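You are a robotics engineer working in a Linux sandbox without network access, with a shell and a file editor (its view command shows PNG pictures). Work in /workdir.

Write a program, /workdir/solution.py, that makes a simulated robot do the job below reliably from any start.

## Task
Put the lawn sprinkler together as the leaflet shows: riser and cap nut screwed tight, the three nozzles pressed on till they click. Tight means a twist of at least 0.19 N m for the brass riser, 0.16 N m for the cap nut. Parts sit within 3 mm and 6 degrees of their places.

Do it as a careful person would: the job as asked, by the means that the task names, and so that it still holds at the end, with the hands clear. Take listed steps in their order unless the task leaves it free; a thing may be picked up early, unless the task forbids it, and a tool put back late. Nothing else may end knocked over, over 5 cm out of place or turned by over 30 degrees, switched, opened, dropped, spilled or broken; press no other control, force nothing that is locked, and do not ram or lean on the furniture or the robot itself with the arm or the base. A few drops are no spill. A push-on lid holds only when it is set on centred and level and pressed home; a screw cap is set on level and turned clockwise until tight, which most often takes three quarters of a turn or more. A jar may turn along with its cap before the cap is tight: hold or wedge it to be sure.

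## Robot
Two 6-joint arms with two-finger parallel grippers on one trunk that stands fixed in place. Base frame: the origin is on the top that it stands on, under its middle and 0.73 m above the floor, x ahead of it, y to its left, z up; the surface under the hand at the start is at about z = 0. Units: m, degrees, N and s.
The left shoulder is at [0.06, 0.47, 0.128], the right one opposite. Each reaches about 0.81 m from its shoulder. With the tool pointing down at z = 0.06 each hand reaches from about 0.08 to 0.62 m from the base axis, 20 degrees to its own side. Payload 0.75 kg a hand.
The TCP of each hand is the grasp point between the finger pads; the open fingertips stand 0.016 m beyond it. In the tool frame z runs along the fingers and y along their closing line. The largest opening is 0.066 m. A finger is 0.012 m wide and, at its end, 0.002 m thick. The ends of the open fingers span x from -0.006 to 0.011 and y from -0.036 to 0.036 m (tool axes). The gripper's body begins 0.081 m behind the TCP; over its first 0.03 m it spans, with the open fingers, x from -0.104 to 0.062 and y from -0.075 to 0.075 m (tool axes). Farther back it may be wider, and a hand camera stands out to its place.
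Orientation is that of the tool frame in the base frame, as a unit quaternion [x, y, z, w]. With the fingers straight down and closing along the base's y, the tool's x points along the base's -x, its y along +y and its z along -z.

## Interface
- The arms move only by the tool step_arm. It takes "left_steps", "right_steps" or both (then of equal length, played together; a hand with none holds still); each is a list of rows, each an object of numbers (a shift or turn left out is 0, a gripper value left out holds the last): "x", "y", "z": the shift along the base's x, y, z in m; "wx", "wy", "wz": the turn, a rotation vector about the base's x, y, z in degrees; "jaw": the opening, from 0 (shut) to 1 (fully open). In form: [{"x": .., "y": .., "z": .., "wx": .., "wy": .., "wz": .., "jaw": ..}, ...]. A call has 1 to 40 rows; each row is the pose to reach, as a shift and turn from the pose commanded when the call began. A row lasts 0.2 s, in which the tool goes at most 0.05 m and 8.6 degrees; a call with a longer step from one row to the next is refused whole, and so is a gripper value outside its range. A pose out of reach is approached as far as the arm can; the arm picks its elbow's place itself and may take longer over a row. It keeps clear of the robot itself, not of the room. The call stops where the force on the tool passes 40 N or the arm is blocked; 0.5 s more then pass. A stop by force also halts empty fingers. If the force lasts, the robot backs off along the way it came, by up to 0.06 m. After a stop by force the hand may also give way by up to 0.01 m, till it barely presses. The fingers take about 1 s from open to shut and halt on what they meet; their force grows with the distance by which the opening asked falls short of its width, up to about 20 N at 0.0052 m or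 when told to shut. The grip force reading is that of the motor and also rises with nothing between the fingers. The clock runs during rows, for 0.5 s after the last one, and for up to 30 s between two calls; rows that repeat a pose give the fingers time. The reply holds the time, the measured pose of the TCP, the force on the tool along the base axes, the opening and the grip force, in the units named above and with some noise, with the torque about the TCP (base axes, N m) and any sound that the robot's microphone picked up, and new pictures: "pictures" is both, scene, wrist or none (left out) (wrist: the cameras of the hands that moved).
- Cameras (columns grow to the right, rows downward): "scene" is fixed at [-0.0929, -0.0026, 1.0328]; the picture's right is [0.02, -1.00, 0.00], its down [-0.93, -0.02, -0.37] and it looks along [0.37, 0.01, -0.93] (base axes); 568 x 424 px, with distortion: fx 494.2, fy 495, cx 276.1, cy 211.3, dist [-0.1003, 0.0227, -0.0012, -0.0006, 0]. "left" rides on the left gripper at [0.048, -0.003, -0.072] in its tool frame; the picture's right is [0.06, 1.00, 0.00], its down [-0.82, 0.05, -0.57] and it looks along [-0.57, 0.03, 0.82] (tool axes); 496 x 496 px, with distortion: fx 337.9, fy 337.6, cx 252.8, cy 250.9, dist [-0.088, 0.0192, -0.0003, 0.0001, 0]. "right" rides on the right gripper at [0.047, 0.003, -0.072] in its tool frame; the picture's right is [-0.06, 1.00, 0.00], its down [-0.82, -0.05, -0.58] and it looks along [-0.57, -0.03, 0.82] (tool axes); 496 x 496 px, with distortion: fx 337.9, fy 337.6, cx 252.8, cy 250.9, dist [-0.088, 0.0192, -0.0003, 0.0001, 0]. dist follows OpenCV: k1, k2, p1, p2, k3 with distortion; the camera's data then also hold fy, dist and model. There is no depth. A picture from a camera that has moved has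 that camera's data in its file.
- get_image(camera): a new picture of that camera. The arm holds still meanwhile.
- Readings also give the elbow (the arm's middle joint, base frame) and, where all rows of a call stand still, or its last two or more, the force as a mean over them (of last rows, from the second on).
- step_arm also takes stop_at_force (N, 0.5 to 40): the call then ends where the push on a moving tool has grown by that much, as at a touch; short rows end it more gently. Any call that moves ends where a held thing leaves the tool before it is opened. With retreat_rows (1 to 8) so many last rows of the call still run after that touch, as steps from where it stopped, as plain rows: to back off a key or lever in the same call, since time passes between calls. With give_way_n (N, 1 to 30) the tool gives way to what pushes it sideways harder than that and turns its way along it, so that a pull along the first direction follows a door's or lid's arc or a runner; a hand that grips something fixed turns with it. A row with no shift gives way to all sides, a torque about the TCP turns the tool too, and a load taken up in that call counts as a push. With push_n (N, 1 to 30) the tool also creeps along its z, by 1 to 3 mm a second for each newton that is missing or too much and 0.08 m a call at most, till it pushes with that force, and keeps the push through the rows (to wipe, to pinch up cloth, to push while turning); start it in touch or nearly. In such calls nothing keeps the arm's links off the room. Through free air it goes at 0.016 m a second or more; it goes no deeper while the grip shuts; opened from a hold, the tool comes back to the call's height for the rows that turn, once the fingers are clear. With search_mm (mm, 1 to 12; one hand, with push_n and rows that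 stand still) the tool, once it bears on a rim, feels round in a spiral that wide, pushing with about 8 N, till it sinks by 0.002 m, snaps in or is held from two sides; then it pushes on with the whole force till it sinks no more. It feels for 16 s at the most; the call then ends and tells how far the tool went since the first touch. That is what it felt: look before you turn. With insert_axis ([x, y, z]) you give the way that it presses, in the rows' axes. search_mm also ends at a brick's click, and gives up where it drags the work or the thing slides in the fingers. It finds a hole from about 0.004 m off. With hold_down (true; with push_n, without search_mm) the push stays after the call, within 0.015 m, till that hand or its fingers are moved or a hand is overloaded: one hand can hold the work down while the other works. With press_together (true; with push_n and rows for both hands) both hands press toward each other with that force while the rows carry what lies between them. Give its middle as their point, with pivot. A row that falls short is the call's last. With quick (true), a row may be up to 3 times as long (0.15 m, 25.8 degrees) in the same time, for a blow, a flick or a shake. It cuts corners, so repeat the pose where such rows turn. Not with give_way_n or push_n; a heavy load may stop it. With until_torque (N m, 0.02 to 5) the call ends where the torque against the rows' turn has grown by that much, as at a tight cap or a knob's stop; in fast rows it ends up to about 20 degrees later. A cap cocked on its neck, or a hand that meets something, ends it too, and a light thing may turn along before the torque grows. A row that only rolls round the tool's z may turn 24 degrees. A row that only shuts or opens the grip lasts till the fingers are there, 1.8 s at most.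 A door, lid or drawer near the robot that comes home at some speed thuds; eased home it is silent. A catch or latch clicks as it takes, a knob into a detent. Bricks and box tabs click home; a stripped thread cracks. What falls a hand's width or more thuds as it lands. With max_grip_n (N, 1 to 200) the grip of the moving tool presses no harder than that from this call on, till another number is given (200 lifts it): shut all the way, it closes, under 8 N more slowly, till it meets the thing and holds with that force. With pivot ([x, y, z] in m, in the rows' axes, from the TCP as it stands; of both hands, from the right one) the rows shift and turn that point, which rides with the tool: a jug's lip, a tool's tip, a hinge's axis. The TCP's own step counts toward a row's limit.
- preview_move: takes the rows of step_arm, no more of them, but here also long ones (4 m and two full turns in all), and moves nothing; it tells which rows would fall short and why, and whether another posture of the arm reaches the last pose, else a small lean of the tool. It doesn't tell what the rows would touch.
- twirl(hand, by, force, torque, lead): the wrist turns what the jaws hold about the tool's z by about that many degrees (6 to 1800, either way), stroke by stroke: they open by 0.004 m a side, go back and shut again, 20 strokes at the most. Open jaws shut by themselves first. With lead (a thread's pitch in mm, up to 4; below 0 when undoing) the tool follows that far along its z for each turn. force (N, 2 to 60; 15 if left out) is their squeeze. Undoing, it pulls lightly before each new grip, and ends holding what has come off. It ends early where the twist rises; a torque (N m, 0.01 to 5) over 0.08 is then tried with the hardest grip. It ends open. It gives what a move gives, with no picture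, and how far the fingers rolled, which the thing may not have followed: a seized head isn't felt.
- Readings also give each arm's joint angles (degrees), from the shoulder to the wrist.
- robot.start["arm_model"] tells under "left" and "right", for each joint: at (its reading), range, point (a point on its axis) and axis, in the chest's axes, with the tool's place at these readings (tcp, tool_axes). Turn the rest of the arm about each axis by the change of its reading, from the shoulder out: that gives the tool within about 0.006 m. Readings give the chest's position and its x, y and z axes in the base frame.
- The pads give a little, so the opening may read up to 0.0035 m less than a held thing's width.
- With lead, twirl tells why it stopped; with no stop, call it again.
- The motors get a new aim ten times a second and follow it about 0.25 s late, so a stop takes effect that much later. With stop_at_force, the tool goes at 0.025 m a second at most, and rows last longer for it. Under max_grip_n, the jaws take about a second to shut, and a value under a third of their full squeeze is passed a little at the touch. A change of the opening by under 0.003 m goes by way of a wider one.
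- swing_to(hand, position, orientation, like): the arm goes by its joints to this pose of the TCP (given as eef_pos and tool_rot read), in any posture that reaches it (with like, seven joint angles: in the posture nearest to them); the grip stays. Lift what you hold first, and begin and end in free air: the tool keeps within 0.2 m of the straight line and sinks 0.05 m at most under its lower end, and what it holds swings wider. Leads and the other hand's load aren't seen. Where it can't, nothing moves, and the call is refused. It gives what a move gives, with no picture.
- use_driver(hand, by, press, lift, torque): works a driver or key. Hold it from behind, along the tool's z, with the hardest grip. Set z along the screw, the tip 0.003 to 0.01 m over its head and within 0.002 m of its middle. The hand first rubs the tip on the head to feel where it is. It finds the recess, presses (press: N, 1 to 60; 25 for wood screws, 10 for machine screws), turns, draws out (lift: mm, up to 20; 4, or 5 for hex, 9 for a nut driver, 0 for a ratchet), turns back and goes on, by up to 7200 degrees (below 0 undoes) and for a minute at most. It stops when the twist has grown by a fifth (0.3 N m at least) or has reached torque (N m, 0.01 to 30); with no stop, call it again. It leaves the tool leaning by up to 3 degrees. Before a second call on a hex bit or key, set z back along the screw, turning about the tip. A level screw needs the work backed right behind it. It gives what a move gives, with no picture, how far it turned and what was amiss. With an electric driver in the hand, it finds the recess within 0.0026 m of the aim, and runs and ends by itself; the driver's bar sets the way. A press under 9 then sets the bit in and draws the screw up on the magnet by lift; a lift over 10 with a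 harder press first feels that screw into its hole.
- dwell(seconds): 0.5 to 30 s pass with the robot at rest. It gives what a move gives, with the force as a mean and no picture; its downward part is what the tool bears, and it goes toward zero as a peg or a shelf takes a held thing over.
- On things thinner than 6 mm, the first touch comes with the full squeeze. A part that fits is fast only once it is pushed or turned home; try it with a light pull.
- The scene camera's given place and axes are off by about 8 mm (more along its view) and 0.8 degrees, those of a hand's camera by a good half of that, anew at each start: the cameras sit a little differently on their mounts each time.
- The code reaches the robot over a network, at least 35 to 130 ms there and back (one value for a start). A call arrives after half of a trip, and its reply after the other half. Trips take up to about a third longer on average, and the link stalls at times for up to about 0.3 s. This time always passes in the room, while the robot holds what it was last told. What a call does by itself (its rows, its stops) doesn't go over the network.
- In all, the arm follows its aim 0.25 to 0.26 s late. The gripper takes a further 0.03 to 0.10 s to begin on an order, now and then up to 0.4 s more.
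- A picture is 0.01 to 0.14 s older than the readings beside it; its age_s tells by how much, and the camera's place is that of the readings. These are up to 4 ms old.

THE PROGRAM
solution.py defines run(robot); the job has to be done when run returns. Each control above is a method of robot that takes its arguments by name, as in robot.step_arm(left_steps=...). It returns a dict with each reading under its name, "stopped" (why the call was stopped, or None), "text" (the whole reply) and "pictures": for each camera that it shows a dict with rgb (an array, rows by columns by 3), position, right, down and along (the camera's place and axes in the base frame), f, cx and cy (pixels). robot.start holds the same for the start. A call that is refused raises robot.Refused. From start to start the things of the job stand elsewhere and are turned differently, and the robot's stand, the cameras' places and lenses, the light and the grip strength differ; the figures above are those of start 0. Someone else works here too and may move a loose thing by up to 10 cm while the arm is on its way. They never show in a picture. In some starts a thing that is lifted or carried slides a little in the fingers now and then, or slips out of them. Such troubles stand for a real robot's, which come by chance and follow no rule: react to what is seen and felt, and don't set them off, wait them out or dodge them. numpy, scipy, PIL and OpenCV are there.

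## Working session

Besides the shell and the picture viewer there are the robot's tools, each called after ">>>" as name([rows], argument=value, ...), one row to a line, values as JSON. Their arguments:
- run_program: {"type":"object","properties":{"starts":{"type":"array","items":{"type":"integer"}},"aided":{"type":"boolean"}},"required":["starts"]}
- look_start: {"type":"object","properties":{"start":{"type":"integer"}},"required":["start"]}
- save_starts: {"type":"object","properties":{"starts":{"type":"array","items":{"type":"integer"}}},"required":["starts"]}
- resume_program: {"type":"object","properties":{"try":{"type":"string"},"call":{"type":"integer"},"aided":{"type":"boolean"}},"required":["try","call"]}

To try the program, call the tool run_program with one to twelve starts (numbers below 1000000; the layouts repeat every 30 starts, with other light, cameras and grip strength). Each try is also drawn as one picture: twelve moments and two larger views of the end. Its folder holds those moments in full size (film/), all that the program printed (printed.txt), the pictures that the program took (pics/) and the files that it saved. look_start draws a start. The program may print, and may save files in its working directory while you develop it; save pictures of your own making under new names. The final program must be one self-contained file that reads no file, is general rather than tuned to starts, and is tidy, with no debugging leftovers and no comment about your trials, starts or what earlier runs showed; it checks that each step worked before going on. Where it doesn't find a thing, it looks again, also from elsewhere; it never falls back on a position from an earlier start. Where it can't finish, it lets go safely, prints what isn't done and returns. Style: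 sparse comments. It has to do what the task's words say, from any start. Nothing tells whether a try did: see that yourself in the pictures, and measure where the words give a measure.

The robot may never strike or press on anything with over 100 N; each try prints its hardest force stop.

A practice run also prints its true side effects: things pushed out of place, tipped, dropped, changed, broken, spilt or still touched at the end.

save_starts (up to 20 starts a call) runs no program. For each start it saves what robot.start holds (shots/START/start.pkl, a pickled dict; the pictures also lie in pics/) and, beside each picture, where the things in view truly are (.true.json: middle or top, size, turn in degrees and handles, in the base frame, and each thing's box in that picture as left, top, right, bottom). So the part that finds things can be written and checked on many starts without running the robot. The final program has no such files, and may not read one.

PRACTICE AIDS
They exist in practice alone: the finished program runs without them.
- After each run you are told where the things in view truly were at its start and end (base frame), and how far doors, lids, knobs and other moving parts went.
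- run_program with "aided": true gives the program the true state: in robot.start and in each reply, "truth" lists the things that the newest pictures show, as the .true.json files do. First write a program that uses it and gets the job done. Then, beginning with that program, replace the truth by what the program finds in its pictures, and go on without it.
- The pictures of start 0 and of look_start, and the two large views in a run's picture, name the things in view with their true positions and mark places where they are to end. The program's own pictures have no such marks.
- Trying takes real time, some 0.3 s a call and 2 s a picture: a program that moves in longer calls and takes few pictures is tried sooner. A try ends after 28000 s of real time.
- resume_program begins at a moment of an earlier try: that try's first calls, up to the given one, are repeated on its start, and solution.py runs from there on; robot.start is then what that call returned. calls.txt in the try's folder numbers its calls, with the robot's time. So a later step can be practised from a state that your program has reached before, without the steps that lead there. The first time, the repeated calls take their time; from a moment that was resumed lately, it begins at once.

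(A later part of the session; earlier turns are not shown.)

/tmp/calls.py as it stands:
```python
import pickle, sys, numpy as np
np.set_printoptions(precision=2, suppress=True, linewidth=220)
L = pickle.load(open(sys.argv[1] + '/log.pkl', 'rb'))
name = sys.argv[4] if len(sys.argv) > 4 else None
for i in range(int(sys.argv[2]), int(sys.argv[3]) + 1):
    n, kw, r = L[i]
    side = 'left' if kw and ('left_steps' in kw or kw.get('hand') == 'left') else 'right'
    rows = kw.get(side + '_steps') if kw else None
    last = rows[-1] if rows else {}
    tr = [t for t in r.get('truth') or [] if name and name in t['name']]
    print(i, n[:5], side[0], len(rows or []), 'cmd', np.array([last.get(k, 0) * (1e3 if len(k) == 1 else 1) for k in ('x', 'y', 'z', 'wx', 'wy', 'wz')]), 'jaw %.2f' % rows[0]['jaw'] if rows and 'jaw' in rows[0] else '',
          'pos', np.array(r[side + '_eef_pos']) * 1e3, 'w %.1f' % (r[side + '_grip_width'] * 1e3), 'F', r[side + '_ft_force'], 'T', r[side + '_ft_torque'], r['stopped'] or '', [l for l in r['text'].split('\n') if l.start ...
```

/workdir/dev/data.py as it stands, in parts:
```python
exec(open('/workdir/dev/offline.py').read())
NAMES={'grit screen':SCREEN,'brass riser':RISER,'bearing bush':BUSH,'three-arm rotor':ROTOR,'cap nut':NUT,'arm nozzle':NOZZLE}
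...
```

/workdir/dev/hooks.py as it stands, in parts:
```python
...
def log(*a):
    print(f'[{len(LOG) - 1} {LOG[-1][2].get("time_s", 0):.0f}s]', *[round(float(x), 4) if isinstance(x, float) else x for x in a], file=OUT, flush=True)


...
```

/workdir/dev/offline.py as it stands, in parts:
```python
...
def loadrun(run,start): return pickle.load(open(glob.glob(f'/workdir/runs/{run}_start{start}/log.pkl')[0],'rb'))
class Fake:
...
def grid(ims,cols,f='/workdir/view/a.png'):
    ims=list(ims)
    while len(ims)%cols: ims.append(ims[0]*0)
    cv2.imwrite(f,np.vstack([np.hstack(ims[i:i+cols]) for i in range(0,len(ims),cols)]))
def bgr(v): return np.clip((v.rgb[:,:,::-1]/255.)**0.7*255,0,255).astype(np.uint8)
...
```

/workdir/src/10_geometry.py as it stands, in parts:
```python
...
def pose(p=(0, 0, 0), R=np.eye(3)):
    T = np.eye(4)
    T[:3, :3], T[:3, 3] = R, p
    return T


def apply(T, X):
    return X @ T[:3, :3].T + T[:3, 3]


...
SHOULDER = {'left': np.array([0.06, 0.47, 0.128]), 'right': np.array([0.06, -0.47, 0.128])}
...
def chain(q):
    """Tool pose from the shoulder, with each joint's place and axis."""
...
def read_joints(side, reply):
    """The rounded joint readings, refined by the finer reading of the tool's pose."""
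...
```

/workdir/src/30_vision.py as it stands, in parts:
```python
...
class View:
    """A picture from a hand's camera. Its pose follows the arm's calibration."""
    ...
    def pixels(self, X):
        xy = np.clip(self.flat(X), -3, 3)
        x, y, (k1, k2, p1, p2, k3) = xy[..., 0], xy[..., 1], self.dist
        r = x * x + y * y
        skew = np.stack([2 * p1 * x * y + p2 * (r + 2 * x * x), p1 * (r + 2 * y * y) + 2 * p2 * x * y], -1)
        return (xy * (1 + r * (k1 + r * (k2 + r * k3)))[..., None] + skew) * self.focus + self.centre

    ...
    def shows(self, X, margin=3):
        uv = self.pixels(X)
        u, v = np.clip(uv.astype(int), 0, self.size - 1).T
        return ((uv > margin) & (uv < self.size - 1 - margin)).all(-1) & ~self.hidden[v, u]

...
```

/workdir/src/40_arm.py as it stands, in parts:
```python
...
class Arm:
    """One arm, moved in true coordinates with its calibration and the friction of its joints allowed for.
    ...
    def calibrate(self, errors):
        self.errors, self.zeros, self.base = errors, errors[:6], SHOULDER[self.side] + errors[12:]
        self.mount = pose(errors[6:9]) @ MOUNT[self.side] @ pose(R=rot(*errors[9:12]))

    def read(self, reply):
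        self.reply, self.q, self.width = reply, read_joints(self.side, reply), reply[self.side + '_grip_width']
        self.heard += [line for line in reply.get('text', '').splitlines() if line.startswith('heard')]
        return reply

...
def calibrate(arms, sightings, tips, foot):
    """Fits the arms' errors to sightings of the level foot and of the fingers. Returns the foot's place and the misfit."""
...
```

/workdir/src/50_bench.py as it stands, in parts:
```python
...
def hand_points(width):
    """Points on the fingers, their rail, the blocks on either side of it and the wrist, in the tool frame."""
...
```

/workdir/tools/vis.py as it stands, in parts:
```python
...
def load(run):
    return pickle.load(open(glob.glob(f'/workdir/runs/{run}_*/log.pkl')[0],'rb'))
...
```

```bash
cd /workdir; for s in 334 338 339 344 350; do echo == $s; grep "SETBACK" runs/026_start$s/out.txt | cut -c1-150 | head -4; done; python3 /tmp/calls.py runs/026_start334 64 75
```

```text
== 334
[73 155s] SETBACK grit screen the arm was stopped in row 5 (right hand): the force on the tool passed its limit at 40 N (the readings are from after t
[117 245s] SETBACK grit screen the arm was stopped in row 5 (right hand): the force on the tool passed its limit at 40 N (the readings are from after 
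[169 357s] SETBACK grit screen the arm was stopped in row 5 (right hand): the force on the tool passed its limit at 40 N (the readings are from after 
[221 461s] SETBACK grit screen the arm was stopped in row 5 (right hand): the force on the tool passed its limit at 40 N (the readings are from after 
== 338
[69 147s] SETBACK grit screen the arm was stopped in row 6 (right hand): the force on the tool passed its limit at 40 N (the readings are from after t
[109 223s] SETBACK grit screen the arm was stopped in row 6 (right hand): the force on the tool passed its limit at 40 N (the readings are from after 
[145 292s] SETBACK grit screen the arm was stopped in row 5 (right hand): the force on the tool passed its limit at 40 N (the readings are from after 
[181 356s] SETBACK grit screen the arm was stopped in row 6 (right hand): the force on the tool passed its limit at 40 N (the readings are from after 
== 339
[29 59s] SETBACK grit screen the arm was stopped in row 7 (right hand): the arm was blocked; the commanded pose is now the measured one
[45 85s] SETBACK grit screen the arm was stopped in row 8 (right hand): the arm was blocked (upper arm on something outside); the commanded pose is no
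[61 114s] SETBACK grit screen the arm was stopped in row 7 (right hand): the arm was blocked; the commanded pose is now the measured one
[77 140s] SETBACK grit screen the arm was stopped in row 8 (right hand): the arm was blocked; the commanded pose is now the measured one
== 344
[87 184s] SETBACK grit screen the arm was stopped in row 4 (right hand): the force on the tool passed its limit at 40 N (the readings are from after t
[133 278s] SETBACK grit screen the arm was stopped in row 4 (right hand): the force on the tool passed its limit at 40 N (the readings are from after 
[139 285s] SETBACK grit screen the arm was stopped in row 7 (right hand): the force on the tool passed its limit at 40 N (the readings are from after 
[185 377s] SETBACK grit screen the arm was stopped in row 4 (right hand): the force on the tool passed its limit at 42 N (the readings are from after 
== 350
[81 185s] SETBACK grit screen the arm was stopped in row 5 (right hand): the force on the tool passed its limit at 40 N (the readings are from after t
[117 250s] SETBACK grit screen the arm was stopped in row 5 (right hand): the force on the tool passed its limit at 40 N (the readings are from after 
[153 319s] SETBACK grit screen the arm was stopped in row 5 (right hand): the force on the tool passed its limit at 40 N (the readings are from after 
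[193 396s] SETBACK grit screen the arm was stopped in row 5 (right hand): the force on the tool passed its limit at 40 N (the readings are from after 
64 step_ r 1 cmd [0. 0. 0. 0. 0. 0.]  pos [ 469.3 -124.4  232.3] w 66.0 F [-13.6, -11.6, -6.4] T [-0.14, 0.06, -0.04]   
65 step_ r 8 cmd [  19.21 -251.16   42.99   -7.75   10.8   -26.46] jaw 1.00 pos [ 494.1 -375.2  269.4] w 66.0 F [17.0, 4.1, 6.9] T [0.12, -0.29, -0.03]   
66 step_ r 1 cmd [0. 0. 0. 0. 0. 0.]  pos [ 493.8 -375.3  269.2] w 66.0 F [17.4, 3.6, 6.3] T [0.15, -0.29, 0.0]   
67 step_ r 8 cmd [-196.48 -102.49   -6.75    0.77    0.45   -9.58] jaw 1.00 pos [ 294.7 -474.7  276.4] w 66.0 F [6.7, -0.2, 6.8] T [0.09, 0.28, -0.02]   
68 step_ r 1 cmd [0. 0. 0. 0. 0. 0.]  pos [ 294.4 -475.5  275.9] w 66.0 F [6.7, -0.1, 6.3] T [-0.13, 0.33, 0.02]   
69 step_ r 8 cmd [ 28.59 256.31 -10.93  -1.14   0.89  41.87] jaw 1.00 pos [ 320.2 -224.3  264.3] w 66.0 F [-7.2, -7.1, -5.0] T [-0.14, 0.28, 0.01]   
70 step_ r 1 cmd [0. 0. 0. 0. 0. 0.]  pos [ 320.7 -224.   264.5] w 66.0 F [-7.5, -6.9, -4.5] T [-0.15, 0.28, 0.06]   
71 step_ r 15 cmd [-204.28 -280.92   -0.34    1.44   -1.49  -39.37] jaw 1.00 pos [ 119.  -502.8  267. ] w 66.0 F [2.7, -1.6, 4.3] T [-0.13, -0.27, 0.0]   
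72 step_ r 1 cmd [0. 0. 0. 0. 0. 0.]  pos [ 118.1 -502.1  266.2] w 66.0 F [2.5, -0.5, 4.4] T [-0.16, -0.3, -0.05]   
73 step_ r 10 cmd [ 272.73 -140.29   -1.42   -0.26    2.42  -31.71] jaw 1.00 pos [ 174.3 -537.4  294. ] w 66.0 F [4.3, -0.9, 5.1] T [-0.04, -0.17, 0.03] stopped in row 5 (right hand): the force on the tool passed its limit at 40 N (the readings are from after the stop); the commanded pose is now the measured one  
74 step_ r 1 cmd [ 0.04 -2.1   1.93 -0.28 -0.13 -0.07]  pos [ 173.5 -537.4  293.7] w 66.0 F [0.2, 2.6, -3.4] T [-0.33, -0.23, 0.04]   
75 step_ r 4 cmd [0. 0. 0. 0. 0. 0.]  pos [ 173.4 -537.4  293.8] w 66.0 F [0.8, 2.6, -3.4] T [-0.21, -0.16, 0.03]   
```

View /workdir/runs/026_start334/film.png

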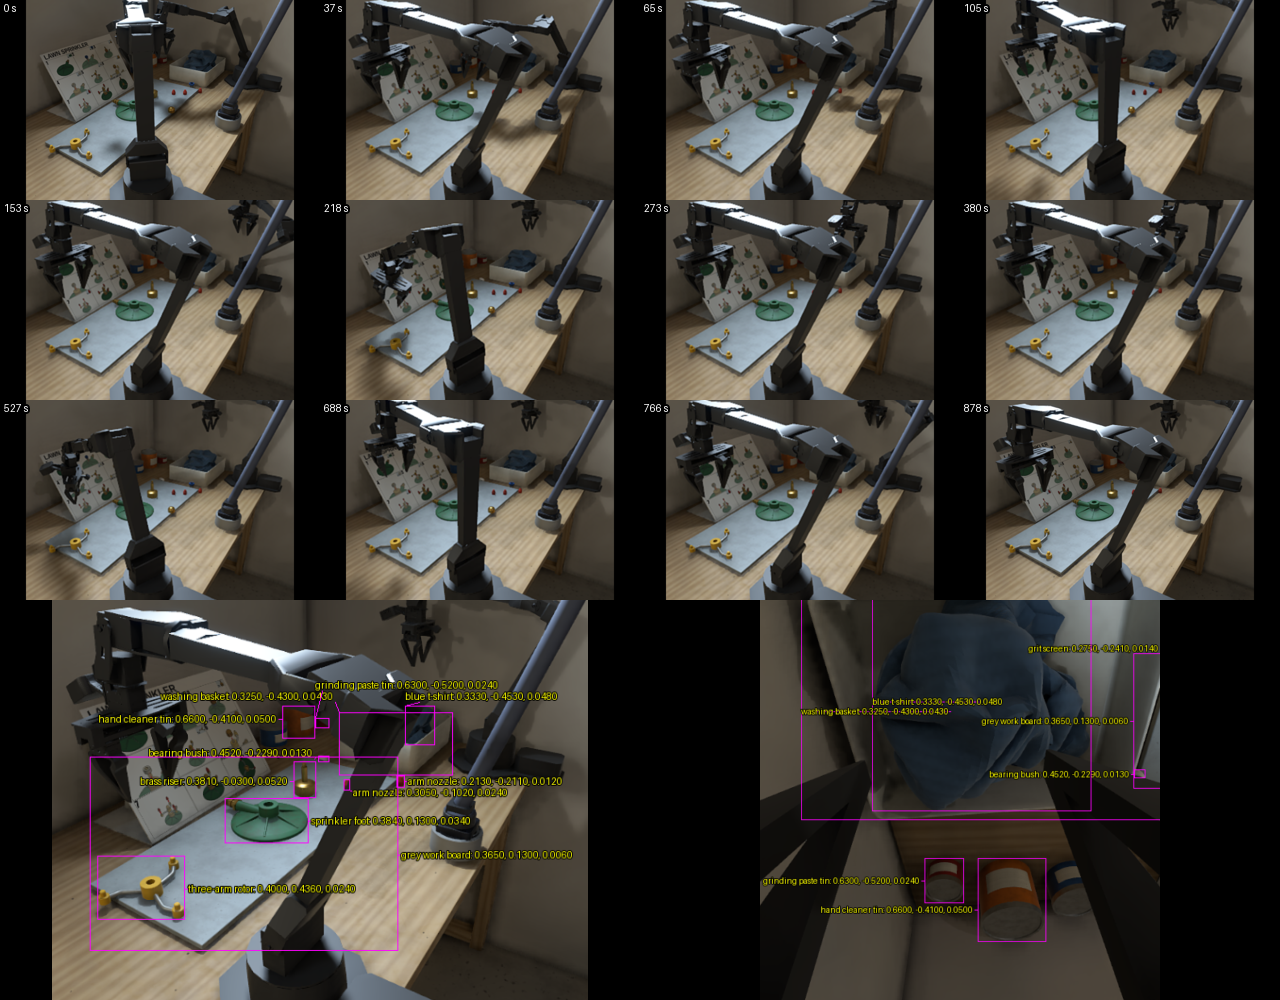

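```bash
cd /workdir; cat dev/offline.py; python3 /tmp/calls.py runs/026_start334 22 64 | cut -c1-150; cat shots/4/pics/*scene*.true.json | python3 -c "
import json,sys
d=json.load(sys.stdin)
for t in (d if isinstance(d,list) else d.get('things',d)): print(t)" | cut -c1-250
```

```text
import pickle,glob,sys,os,json,time
import numpy as np
np.set_printoptions(precision=4, suppress=True, linewidth=170)
for f in sorted(glob.glob('/workdir/src/*.py')): exec(compile(open(f).read(),f,'exec'))
def loadrun(run,start): return pickle.load(open(glob.glob(f'/workdir/runs/{run}_start{start}/log.pkl')[0],'rb'))
class Fake:
    def __init__(s,start): s.start=start
def replay_views(L,arms=None):
    arms=arms or {h:Arm(Fake(L[0][2]),h) for h in SHOULDER}; out=[]
    for n,kw,r in L[1:]:
        if 'left_eef_pos' in r:
            for h,a in arms.items(): a.q=read_joints(h,r); a.width=r[h+'_grip_width']
        for c,p in (r.get('pictures') or {}).items():
            if c in arms: v=View(arms[c],p); v.truth=r.get('truth'); out.append(v)
    return arms,out
def grid(ims,cols,f='/workdir/view/a.png'):
    ims=list(ims)
    while len(ims)%cols: ims.append(ims[0]*0)
    cv2.imwrite(f,np.vstack([np.hstack(ims[i:i+cols]) for i in range(0,len(ims),cols)]))
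def bgr(v): return np.clip((v.rgb[:,:,::-1]/255.)**0.7*255,0,255).astype(np.uint8)
def draw(v,items,sc=2,crop=None,text=None):
    im=cv2.resize(bgr(v),None,fx=sc,fy=sc,interpolation=cv2.INTER_CUBIC); U=[]
    for part,T in items:
        eye=apply(inv(T),v.eye); X,t,o=part.edges(eye,norm(eye)/338*4); uv=v.pixels(apply(T,X)); U.append(uv)
        for q,k in zip(uv,o): cv2.circle(im,tuple(np.round(((q+.5)*sc-.5)*16).astype(int)),16,(0,255,0) if k else (255,0,255),-1,cv2.LINE_AA,4)
    if crop:
        uv=np.clip(U[0],0,495); c=(uv.min(0)+uv.max(0))/2; r=np.ptp(uv,axis=0).max()/2+14
        im=cv2.resize(cv2.getRectSubPix(im,(int(r*2*sc),int(r*2*sc)),tuple(c*sc)),(crop,crop),interpolation=cv2.INTER_AREA)
    if text: cv2.putText(im,text,(3,13),0,0.42,(0,255,255),1)
    return im
22 step_ r 1 cmd [0. 0. 0. 0. 0. 0.]  pos [362.8  57.7 171.7] w 66.0 F [-6.4, -12.0, -2.7] T [-0.18, 0.14, 0.01]   
23 step_ r 15 cmd [   0.75 -250.61  102.29   -3.94   25.66 -105.92] jaw 1.00 pos [ 372.5 -187.2  272.3] w 66.0 F [11.4, 9.9, 6.1] T [0.17, -0.23, -0.0
24 step_ r 1 cmd [0. 0. 0. 0. 0. 0.]  pos [ 372.3 -187.4  272.3] w 66.0 F [11.7, 11.3, 6.1] T [0.12, -0.26, 0.02]   
25 step_ r 7 cmd [   6.71 -194.92   -8.81   -0.08    0.42  -27.72] jaw 1.00 pos [ 375.  -384.3  268. ] w 66.0 F [10.8, 3.4, 5.6] T [0.0, 0.27, 0.04]  
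26 step_ r 1 cmd [0. 0. 0. 0. 0. 0.]  pos [ 374.7 -384.4  267.5] w 66.0 F [10.5, 3.4, 6.3] T [-0.02, 0.32, 0.01]   
27 step_ r 10 cmd [-216.92  264.19   -4.39   -1.11    1.1    60.09] jaw 1.00 pos [ 156.8 -121.5  266.2] w 66.0 F [-3.1, -10.3, -7.3] T [0.26, -0.2, -0
28 step_ r 1 cmd [0. 0. 0. 0. 0. 0.]  pos [ 156.8 -121.2  266.1] w 66.0 F [-2.5, -9.8, -6.9] T [0.26, -0.09, 0.03]   
29 step_ r 11 cmd [ 114.15  -26.9  -142.77    2.19    0.18   42.6 ] jaw 1.00 pos [ 271.2 -149.1  127.5] w 66.0 F [0.8, 1.0, 4.4] T [-0.27, 0.13, 0.01]
30 step_ r 1 cmd [0. 0. 0. 0. 0. 0.]  pos [ 271.1 -149.2  127.3] w 66.0 F [0.3, 1.2, 4.9] T [-0.29, 0.17, 0.02]   
31 step_ r 20 cmd [ -24.96    5.27    8.61   -2.68    0.48 -120.07] jaw 1.00 pos [ 247.2 -144.   126.5] w 66.0 F [6.9, 10.6, 1.2] T [-0.27, 0.05, 0.02
32 step_ r 1 cmd [0. 0. 0. 0. 0. 0.]  pos [ 247.  -144.2  126.4] w 66.0 F [6.6, 10.6, 0.5] T [-0.32, 0.07, 0.1]   
33 step_ r 4 cmd [48.17 28.53 -6.6  -1.43  0.93 -2.94] jaw 1.00 pos [ 291.1 -117.4  123.8] w 66.0 F [-6.9, -9.7, -2.6] T [0.17, -0.24, 0.01]   
34 step_ r 1 cmd [0. 0. 0. 0. 0. 0.]  pos [ 291.4 -117.1  123.4] w 66.0 F [-6.8, -10.2, -3.2] T [0.21, -0.23, 0.01]   
35 step_ r 20 cmd [ 22.93  -2.91  -0.29   5.03   0.52 119.96] jaw 1.00 pos [ 316.2 -118.   126.9] w 66.0 F [0.4, 0.9, 4.4] T [-0.24, 0.17, -0.03]   
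36 step_ r 1 cmd [0. 0. 0. 0. 0. 0.]  pos [ 316.2 -118.   126.7] w 66.0 F [0.8, 1.9, 3.8] T [-0.26, 0.16, 0.01]   
37 step_ r 8 cmd [77.96 62.39 -3.11 -0.13  0.15 -2.93] jaw 1.00 pos [394.3 -58.6 118.5] w 66.0 F [-11.7, -13.8, -3.0] T [-0.09, 0.0, 0.02]   
38 step_ r 1 cmd [0. 0. 0. 0. 0. 0.]  pos [394.4 -58.5 118.5] w 66.0 F [-11.0, -13.2, -2.3] T [-0.16, 0.0, 0.0]   
39 step_ r 20 cmd [ -23.23    7.86   18.89   -2.78    0.37 -119.69] jaw 1.00 pos [373.2 -48.9 126.7] w 66.0 F [14.4, 19.4, 2.3] T [-0.21, 0.3, 0.03]  
40 step_ r 1 cmd [0. 0. 0. 0. 0. 0.]  pos [373.2 -48.9 126.8] w 66.0 F [14.3, 17.9, 2.5] T [-0.19, 0.26, 0.02]   
41 step_ r 8 cmd [-151.62   82.78  -15.62   -1.72    0.93   18.84] jaw 1.00 pos [219.   32.1 124. ] w 66.0 F [-5.1, -11.9, -2.0] T [-0.1, -0.03, -0.01
42 step_ r 1 cmd [0. 0. 0. 0. 0. 0.]  pos [219.1  32.1 124. ] w 66.0 F [-4.3, -12.2, -1.3] T [-0.12, -0.02, -0.03]   
43 step_ r 20 cmd [ 24.68   1.44  -0.5    4.51   1.82 120.09] jaw 1.00 pos [244.1  36.4 124.7] w 66.0 F [-2.6, -7.2, 0.5] T [0.04, -0.05, 0.0]   
44 step_ r 1 cmd [0. 0. 0. 0. 0. 0.]  pos [244.3  36.2 122.5] w 66.0 F [-5.3, -13.9, -3.0] T [0.28, -0.15, -0.06]   
45 step_ r 21 cmd [  42.43 -504.66  147.07   -1.74    0.36 -131.98] jaw 1.00 pos [ 289.4 -465.5  275.2] w 66.0 F [8.5, 0.9, 3.4] T [0.01, -0.33, -0.01
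46 step_ l 9 cmd [  69.8  -305.37   -3.36    1.04    1.75  -44.46] jaw 1.00 pos [365.8 175.5 265.2] w 66.0 F [-9.4, 9.5, -7.4] T [0.25, 0.14, 0.02]   
47 step_ l 1 cmd [0. 0. 0. 0. 0. 0.]  pos [367.  174.3 265.6] w 66.0 F [-9.5, 11.2, -8.1] T [-0.26, -0.16, -0.09]   
48 step_ l 7 cmd [ 17.87 207.93  11.44  -1.7   -1.96  26.99] jaw 1.00 pos [386.  380.2 276.6] w 66.0 F [11.3, -2.8, 7.2] T [0.1, 0.21, 0.03]   
49 step_ l 1 cmd [0. 0. 0. 0. 0. 0.]  pos [385.9 380.5 276.2] w 66.0 F [11.4, -2.8, 7.2] T [0.12, 0.25, 0.05]   
50 step_ l 8 cmd [-220.56  -40.8    -7.84    1.5     1.08  -37.65] jaw 1.00 pos [168.  338.  276.7] w 66.0 F [3.4, -3.8, 4.7] T [-0.27, -0.18, -0.04] 
51 step_ l 1 cmd [0. 0. 0. 0. 0. 0.]  pos [167.8 338.3 276.2] w 66.0 F [3.9, -3.9, 5.8] T [-0.24, -0.14, -0.03]   
52 step_ l 7 cmd [ -13.92 -228.27   -5.49    0.1     0.76  -21.56] jaw 1.00 pos [152.5 115.1 265. ] w 66.0 F [-2.6, 9.0, -6.5] T [0.26, 0.12, 0.0]   
53 step_ l 1 cmd [0. 0. 0. 0. 0. 0.]  pos [152.6 114.6 265.1] w 66.0 F [-2.5, 9.1, -5.5] T [0.29, 0.1, -0.03]   
54 step_ l 24 cmd [214.78 299.15 -64.31  -4.15  -2.82 128.94] jaw 1.00 pos [366.7 409.7 200.5] w 66.0 F [7.7, -2.0, 3.3] T [-0.04, 0.12, -0.01]   
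55 step_ l 1 cmd [0. 0. 0. 0. 0. 0.]  pos [366.7 409.8 200.5] w 66.0 F [7.7, -1.4, 2.5] T [-0.08, 0.1, 0.0]   
56 step_ l 20 cmd [  11.04   59.32   -5.91    2.96    5.6  -120.12] jaw 1.00 pos [373.  470.  196.2] w 66.0 F [-8.7, -0.2, -4.3] T [0.08, -0.3, 0.0]  
57 step_ l 1 cmd [0. 0. 0. 0. 0. 0.]  pos [373.1 470.  196.4] w 66.0 F [-8.5, 0.4, -5.2] T [0.03, -0.3, 0.01]   
58 step_ l 11 cmd [ 102.74 -142.42  -84.14  -18.33  -21.13   44.59] jaw 1.00 pos [478.1 328.5 116.2] w 66.0 F [1.7, 0.2, 4.4] T [-0.04, 0.24, 0.03]   
59 step_ l 1 cmd [0. 0. 0. 0. 0. 0.]  pos [478.1 328.5 115.9] w 66.0 F [2.6, -1.5, 5.2] T [-0.02, 0.3, 0.04]   
60 step_ l 12 cmd [  7.63 -14.1    5.93 -21.4   10.27  55.52] jaw 1.00 pos [485.7 315.4 121.9] w 66.0 F [2.1, -0.3, 5.3] T [0.02, 0.22, 0.02]   
61 step_ l 1 cmd [0. 0. 0. 0. 0. 0.]  pos [485.6 315.3 121.5] w 66.0 F [2.1, -0.5, 4.3] T [0.08, 0.3, 0.04]   
62 step_ l 11 cmd [-189.88  159.01  150.76   14.39   17.25  -38.97] jaw 1.00 pos [303.2 473.5 271.9] w 66.0 F [7.5, 0.0, 4.1] T [0.09, -0.24, 0.0]   
63 step_ r 24 cmd [182.88 344.   -34.2    0.51 -17.35  96.71] jaw 1.00 pos [ 469.1 -124.6  232.1] w 66.0 F [-13.8, -11.6, -7.4] T [-0.17, 0.07, -0.03]
64 step_ r 1 cmd [0. 0. 0. 0. 0. 0.]  pos [ 469.3 -124.4  232.3] w 66.0 F [-13.6, -11.6, -6.4] T [-0.14, 0.06, -0.04]   
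{'name': 'grit screen', 'centre': [0.275, -0.241, 0.014], 'size': [0.029, 0.028, 0.027], 'yaw': 142.0, 'tilt': 0, 'foot_top_z': [0.0, 0.027], 'box': [407, 234, 419, 247]}
{'name': 'bearing bush', 'centre': [0.452, -0.229, 0.013], 'size': [0.028, 0.027, 0.012], 'yaw': 148.0, 'tilt': 37, 'foot_top_z': [-0.003, 0.029], 'box': [421, 169, 429, 180]}
{'name': 'three-arm rotor', 'centre': [0.4, 0.436, 0.024], 'size': [0.154, 0.151, 0.025], 'yaw': -52.0, 'tilt': 0, 'foot_top_z': [0.012, 0.037], 'box': [155, 96, 181, 128]}
{'name': 'brass riser', 'centre': [0.381, -0.03, 0.052], 'size': [0.051, 0.051, 0.079], 'yaw': -56.0, 'tilt': 0, 'foot_top_z': [0.012, 0.091], 'box': [333, 166, 354, 187]}
{'name': 'cap nut', 'centre': [0.23, 0.05, 0.023], 'size': [0.03, 0.03, 0.022], 'yaw': 3.0, 'tilt': 0, 'foot_top_z': [0.012, 0.035], 'box': [290, 217, 302, 229]}
{'name': 'arm nozzle', 'centre': [0.258, -0.131, 0.024], 'size': [0.018, 0.018, 0.024], 'yaw': -8.0, 'tilt': 0, 'foot_top_z': [0.012, 0.036], 'box': [364, 230, 373, 238]}
{'name': 'arm nozzle', 'centre': [0.305, -0.102, 0.024], 'size': [0.018, 0.018, 0.024], 'yaw': 21.0, 'tilt': 0, 'foot_top_z': [0.012, 0.036], 'box': [359, 209, 367, 217]}
{'name': 'arm nozzle', 'centre': [0.213, -0.211, 0.012], 'size': [0.018, 0.018, 0.024], 'yaw': -156.0, 'tilt': 0, 'foot_top_z': [0.0, 0.024], 'box': [389, 257, 397, 264]}
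{'name': 'sprinkler foot', 'centre': [0.384, 0.13, 0.034], 'size': [0.164, 0.202, 0.044], 'yaw': -90.0, 'tilt': 0, 'foot_top_z': [0.012, 0.056], 'box': [250, 119, 314, 196]}
{'name': 'grey work board', 'centre': [0.365, 0.13, 0.006], 'size': [0.7, 0.28, 0.012], 'yaw': -90.0, 'tilt': 0, 'foot_top_z': [0.0, 0.012], 'box': [139, 81, 425, 257]}
{'name': 'leaflet', 'centre': [0.625, 0.113, 0.133], 'size': [0.42, 0.193, 0.265], 'yaw': -88.0, 'tilt': 0, 'foot_top_z': [0.0, 0.265], 'box': [233, -18, 429, 129]}
{'name': 'washing basket', 'centre': [0.325, -0.43, 0.043], 'size': [0.3, 0.23, 0.085], 'yaw': -90.0, 'tilt': 0, 'foot_top_z': [0.0, 0.085], 'box': [420, 179, 565, 308]}
{'name': 'blue t-shirt', 'centre': [0.333, -0.453, 0.048], 'corners': [[0.249, -0.352, 0.006], [0.27, -0.528, 0.065], [0.424, -0.524, 0.007], [0.398, -0.305, 0.011]], 'top_z': 0.148, 'own_corners': [[0.427, -0.444, 0.008], [0.323, -0.472, 0.006], [0.
{'name': 'grease tin', 'centre': [0.67, -0.29, 0.031], 'size': [0.084, 0.084, 0.062], 'yaw': -90.0, 'tilt': 0, 'foot_top_z': [0.0, 0.062], 'box': [447, 83, 488, 124]}
```

```bash
cd /workdir; python3 /tmp/calls.py runs/026_start339 22 30 | cut -c1-250; python3 - <<'E'
import pickle,numpy as np
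np.set_printoptions(precision=3,suppress=True,linewidth=200)
for s in (334,338,339,344,350):
    L=pickle.load(open(f'/workdir/runs/026_start{s}/log.pkl','rb')); n=0
    for i,(nm,kw,r) in enumerate(L):
        if r.get('stopped'):
            print(s,i,r['stopped'][:90],'|',L[i-1][2]['right_joint angles'],'->',r['right_joint angles'],r['right_elbow'],r['right_eef_pos']); n+=1
            if n>3: break
E
```

```text
22 step_ r 1 cmd [0. 0. 0. 0. 0. 0.]  pos [369.4  52.9 176.2] w 65.9 F [-7.2, -12.7, -1.7] T [-0.15, 0.15, 0.0]   
23 step_ r 14 cmd [ -11.96 -250.06   99.13   -4.64   35.88 -102.21] jaw 1.00 pos [ 361.7 -190.7  275.6] w 65.9 F [10.0, 8.8, 4.3] T [0.28, -0.19, 0.0]   
24 step_ r 1 cmd [0. 0. 0. 0. 0. 0.]  pos [ 361.5 -191.1  275.5] w 65.9 F [10.6, 9.6, 5.0] T [0.31, -0.17, 0.05]   
25 step_ r 6 cmd [   9.31 -191.05   -9.83    0.14    0.34  -27.58] jaw 1.00 pos [ 369.4 -384.3  271.5] w 65.9 F [9.3, 1.9, 5.0] T [-0.2, 0.3, -0.04]   
26 step_ r 1 cmd [0. 0. 0. 0. 0. 0.]  pos [ 368.9 -384.   270.7] w 65.9 F [10.2, 1.8, 4.9] T [-0.2, 0.3, 0.0]   
27 step_ r 10 cmd [-263.38  -15.35  -48.91   10.78  -21.     37.82] jaw 1.00 pos [ 108.2 -402.2  226.8] w 65.9 F [2.1, 0.5, 4.0] T [-0.05, -0.3, -0.15]   
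28 step_ r 1 cmd [0. 0. 0. 0. 0. 0.]  pos [ 107.9 -402.   226. ] w 65.9 F [3.0, 0.2, 3.8] T [-0.08, -0.3, -0.18]   
29 step_ r 15 cmd [ 68.68 254.68  47.99 -20.92  14.57  20.39] jaw 1.00 pos [ 154.1 -394.6  313.2] w 65.9 F [2.1, 1.8, 4.1] T [0.0, -0.22, -0.13] stopped in row 7 (right hand): the arm was blocked; the commanded pose is now the measured one  
30 step_ r 1 cmd [-2.23 -6.24  2.55  0.28  0.12 -0.06]  pos [ 151.4 -399.5  314.1] w 65.9 F [0.2, 2.4, 1.5] T [-0.01, -0.28, -0.16]   
334 73 stopped in row 5 (right hand): the force on the tool passed its limit at 40 N (the reading | [-34.7, -54.2, 0.0, 121.8, 2.0, 113.2, -94.7] -> [-33.3, -39.7, 0.0, 110.9, 2.0, 110.5, -86.7] [-0.0621, -0.39, 0.397] [0.1743, -0.5374, 0.294]
334 117 stopped in row 5 (right hand): the force on the tool passed its limit at 40 N (the reading | [-34.5, -53.4, 0.0, 120.2, 1.9, 113.4, -95.0] -> [-31.4, -38.0, 0.0, 109.0, 2.0, 110.4, -85.0] [-0.058, -0.398, 0.4009] [0.184, -0.5376, 0.2991]
334 169 stopped in row 5 (right hand): the force on the tool passed its limit at 40 N (the reading | [-35.7, -53.6, 0.0, 121.5, 1.2, 113.0, -96.0] -> [-32.2, -38.6, 0.0, 110.0, 2.3, 110.0, -86.0] [-0.0589, -0.395, 0.4] [0.1817, -0.5375, 0.2953]
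334 221 stopped in row 5 (right hand): the force on the tool passed its limit at 40 N (the reading | [-33.3, -53.9, 0.0, 121.1, 1.6, 113.3, -93.7] -> [-32.4, -38.2, 0.0, 109.5, 2.7, 110.1, -86.6] [-0.0571, -0.3959, 0.4011] [0.1833, -0.5376, 0.2974]
338 69 stopped in row 6 (right hand): the force on the tool passed its limit at 40 N (the reading | [-33.7, -55.3, 0.0, 123.1, 2.0, 110.7, -100.0] -> [-29.1, -35.9, 0.0, 108.4, 2.4, 106.6, -88.1] [-0.051, -0.4081, 0.406] [0.2052, -0.5416, 0.2962]
338 109 stopped in row 6 (right hand): the force on the tool passed its limit at 40 N (the reading | [-32.9, -54.8, 0.0, 122.1, 2.1, 111.3, -99.4] -> [-29.1, -35.0, 0.0, 107.4, 2.9, 107.0, -88.9] [-0.047, -0.41, 0.4079] [0.209, -0.5417, 0.2992]
338 145 stopped in row 5 (right hand): the force on the tool passed its limit at 40 N (the reading | [-34.5, -55.6, 0.0, 123.2, 1.8, 111.1, -101.3] -> [-30.6, -38.3, 0.0, 110.9, 1.8, 106.8, -88.3] [-0.0598, -0.3991, 0.4001] [0.1915, -0.5409, 0.2904]
338 181 stopped in row 6 (right hand): the force on the tool passed its limit at 40 N (the reading | [-34.0, -55.0, 0.0, 122.6, 2.1, 111.0, -100.0] -> [-28.9, -35.0, 0.0, 107.3, 2.8, 106.9, -88.3] [-0.0479, -0.4109, 0.408] [0.2091, -0.5415, 0.2994]
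339 29 stopped in row 7 (right hand): the arm was blocked; the commanded pose is now the measured | [-5.3, -71.2, 0.0, 136.0, 21.8, 103.4, -52.1] -> [9.5, -49.1, 0.0, 112.7, 18.1, 108.2, -39.4] [-0.125, -0.5009, 0.3689] [0.1541, -0.3946, 0.3132]
339 45 stopped in row 8 (right hand): the arm was blocked (upper arm on something outside); the c | [-13.8, -71.5, 0.0, 135.9, 24.0, 106.8, -59.5] -> [5.9, -52.7, 0.0, 110.5, 9.7, 115.4, -30.4] [-0.141, -0.4911, 0.3568] [0.13, -0.4324, 0.3205]
339 61 stopped in row 7 (right hand): the arm was blocked; the commanded pose is now the measured | [-5.5, -72.3, 0.0, 135.8, 21.8, 104.7, -51.8] -> [10.2, -47.7, 0.0, 111.6, 18.7, 109.5, -39.8] [-0.119, -0.5019, 0.374] [0.1539, -0.3915, 0.3166]
339 77 stopped in row 8 (right hand): the arm was blocked; the commanded pose is now the measured | [-2.8, -71.8, 0.0, 135.8, 21.7, 103.4, -49.7] -> [13.4, -42.5, 0.0, 108.5, 15.4, 116.6, -45.0] [-0.094, -0.507, 0.3892] [0.1498, -0.3998, 0.3176]
344 87 stopped in row 4 (right hand): the force on the tool passed its limit at 40 N (the reading | [-41.2, -53.5, 0.0, 120.9, -0.9, 113.7, -100.7] -> [-37.0, -42.2, 0.0, 112.6, -0.3, 111.4, -91.8] [-0.0659, -0.3751, 0.3899] [0.1543, -0.5424, 0.2912]
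344 133 stopped in row 4 (right hand): the force on the tool passed its limit at 40 N (the reading | [-39.7, -52.7, 0.0, 121.3, -1.2, 113.0, -99.7] -> [-36.7, -42.1, 0.0, 113.6, 0.2, 110.6, -91.9] [-0.0661, -0.3759, 0.3912] [0.1569, -0.5414, 0.286]
344 139 stopped in row 7 (right hand): the force on the tool passed its limit at 40 N (the reading | [-37.4, -39.6, 0.0, 104.3, -0.3, 117.7, -91.6] -> [-23.0, -34.4, 0.0, 104.2, 0.3, 111.6, -60.5] [-0.051, -0.4229, 0.4091] [0.2042, -0.5301, 0.3129]
344 185 stopped in row 4 (right hand): the force on the tool passed its limit at 42 N (the reading | [-40.1, -52.9, 0.0, 121.2, -1.0, 112.7, -99.6] -> [-35.6, -41.1, 0.0, 112.0, 0.3, 110.9, -90.3] [-0.0641, -0.3809, 0.3931] [0.1621, -0.5419, 0.2916]
350 81 stopped in row 5 (right hand): the force on the tool passed its limit at 40 N (the reading | [-35.2, -54.5, 0.0, 122.7, 3.9, 111.1, -89.1] -> [-32.5, -38.9, 0.0, 111.2, 3.7, 107.6, -79.6] [-0.06, -0.3938, 0.3991] [0.1886, -0.5369, 0.2908]
350 117 stopped in row 5 (right hand): the force on the tool passed its limit at 40 N (the reading | [-35.1, -54.8, 0.0, 123.1, 3.8, 111.1, -88.8] -> [-33.3, -39.6, 0.0, 112.0, 3.7, 107.6, -80.4] [-0.0611, -0.3899, 0.397] [0.1843, -0.5371, 0.2885]
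350 153 stopped in row 5 (right hand): the force on the tool passed its limit at 40 N (the reading | [-34.2, -54.5, 0.0, 122.4, 3.8, 111.4, -88.0] -> [-31.5, -37.5, 0.0, 109.8, 4.0, 107.5, -79.2] [-0.0561, -0.3991, 0.402] [0.1958, -0.5373, 0.2944]
350 193 stopped in row 5 (right hand): the force on the tool passed its limit at 40 N (the reading | [-35.0, -54.5, 0.0, 122.6, 3.9, 111.1, -88.5] -> [-32.5, -39.2, 0.0, 111.7, 3.3, 107.7, -79.6] [-0.0611, -0.3931, 0.3981] [0.1858, -0.5372, 0.2886]
```

```bash
cd /workdir; cat > /tmp/wall.py <<'E'
exec(open('/workdir/dev/offline.py').read())
L=loadrun('026',334); NOTES,VIEWS=pickle.load(open('runs/026_start334/notes.pkl','rb'))
arms={h:Arm(Fake(L[0][2]),h) for h in SHOULDER}
for v in VIEWS:
    if v['call']>23: arms[v['side']].calibrate(v['errors']); arms[v['side']].cast=v['cast']
ims=[]
for c in (24,26,28,66,68,72):
    r=L[c][2]; a=arms['right']; a.q=read_joints('right',r); a.width=0.066
    v=View(a,r['pictures']['right']); im=bgr(v)
    for y,col in ((-0.56,(0,255,0)),(-0.60,(0,255,255)),(-0.64,(0,0,255))):
        X=np.c_[np.linspace(-0.1,0.7,60),np.full(60,y),np.zeros(60)]
        for u in v.pixels(X[v.shows(X)]): cv2.circle(im,tuple(np.int32(u)),1,col,-1)
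    cv2.putText(im,str(c),(3,13),0,0.5,(0,255,255),1); ims.append(im)
grid(ims,3)
for s in (334,338,344,350):
    L=loadrun('026',s)
    for n,kw,r in L:
        if r.get('stopped'):
            q=read_joints('right',r); X=apply(pose(SHOULDER['right'])@chain(q)[0],hand_points(0.066)); print(s,X[X[:,1].argmin()],hand_points(0.066)[X[:,1].argmin()])
E
python3 /tmp/wall.py | head -20
```

```text
334 [ 0.222  -0.6035  0.3719] [ 0.023 -0.075 -0.081]
334 [ 0.2317 -0.6035  0.3773] [ 0.023 -0.075 -0.081]
334 [ 0.2295 -0.6034  0.3734] [ 0.023 -0.075 -0.081]
334 [ 0.2314 -0.6035  0.3753] [ 0.023 -0.075 -0.081]
334 [ 0.2466 -0.6029  0.4003] [ 0.023 -0.075 -0.081]
334 [ 0.2284 -0.6036  0.3777] [ 0.023 -0.075 -0.081]
334 [ 0.2237 -0.6035  0.3744] [ 0.023 -0.075 -0.081]
334 [ 0.2299 -0.6035  0.3719] [ 0.023 -0.075 -0.081]
334 [ 0.2239 -0.6034  0.3726] [ 0.023 -0.075 -0.081]
338 [ 0.1854 -0.6052  0.3679] [ 0.062 -0.016 -0.074]
338 [ 0.1901 -0.6063  0.3702] [ 0.062 -0.016 -0.074]
338 [ 0.1706 -0.6035  0.3626] [ 0.062 -0.016 -0.074]
338 [ 0.1897 -0.6059  0.3706] [ 0.062 -0.016 -0.074]
338 [ 0.1818 -0.6048  0.3666] [ 0.062 -0.016 -0.074]
338 [ 0.1815 -0.6055  0.3703] [ 0.062 -0.016 -0.074]
338 [ 0.1736 -0.6046  0.3658] [ 0.062 -0.016 -0.074]
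338 [ 0.1723 -0.6041  0.3644] [ 0.062 -0.016 -0.074]
338 [ 0.1745 -0.6049  0.3674] [ 0.062 -0.016 -0.074]
344 [ 0.2045 -0.6057  0.3699] [ 0.023 -0.075 -0.081]
344 [ 0.2075 -0.605   0.3642] [ 0.023 -0.075 -0.081]
```

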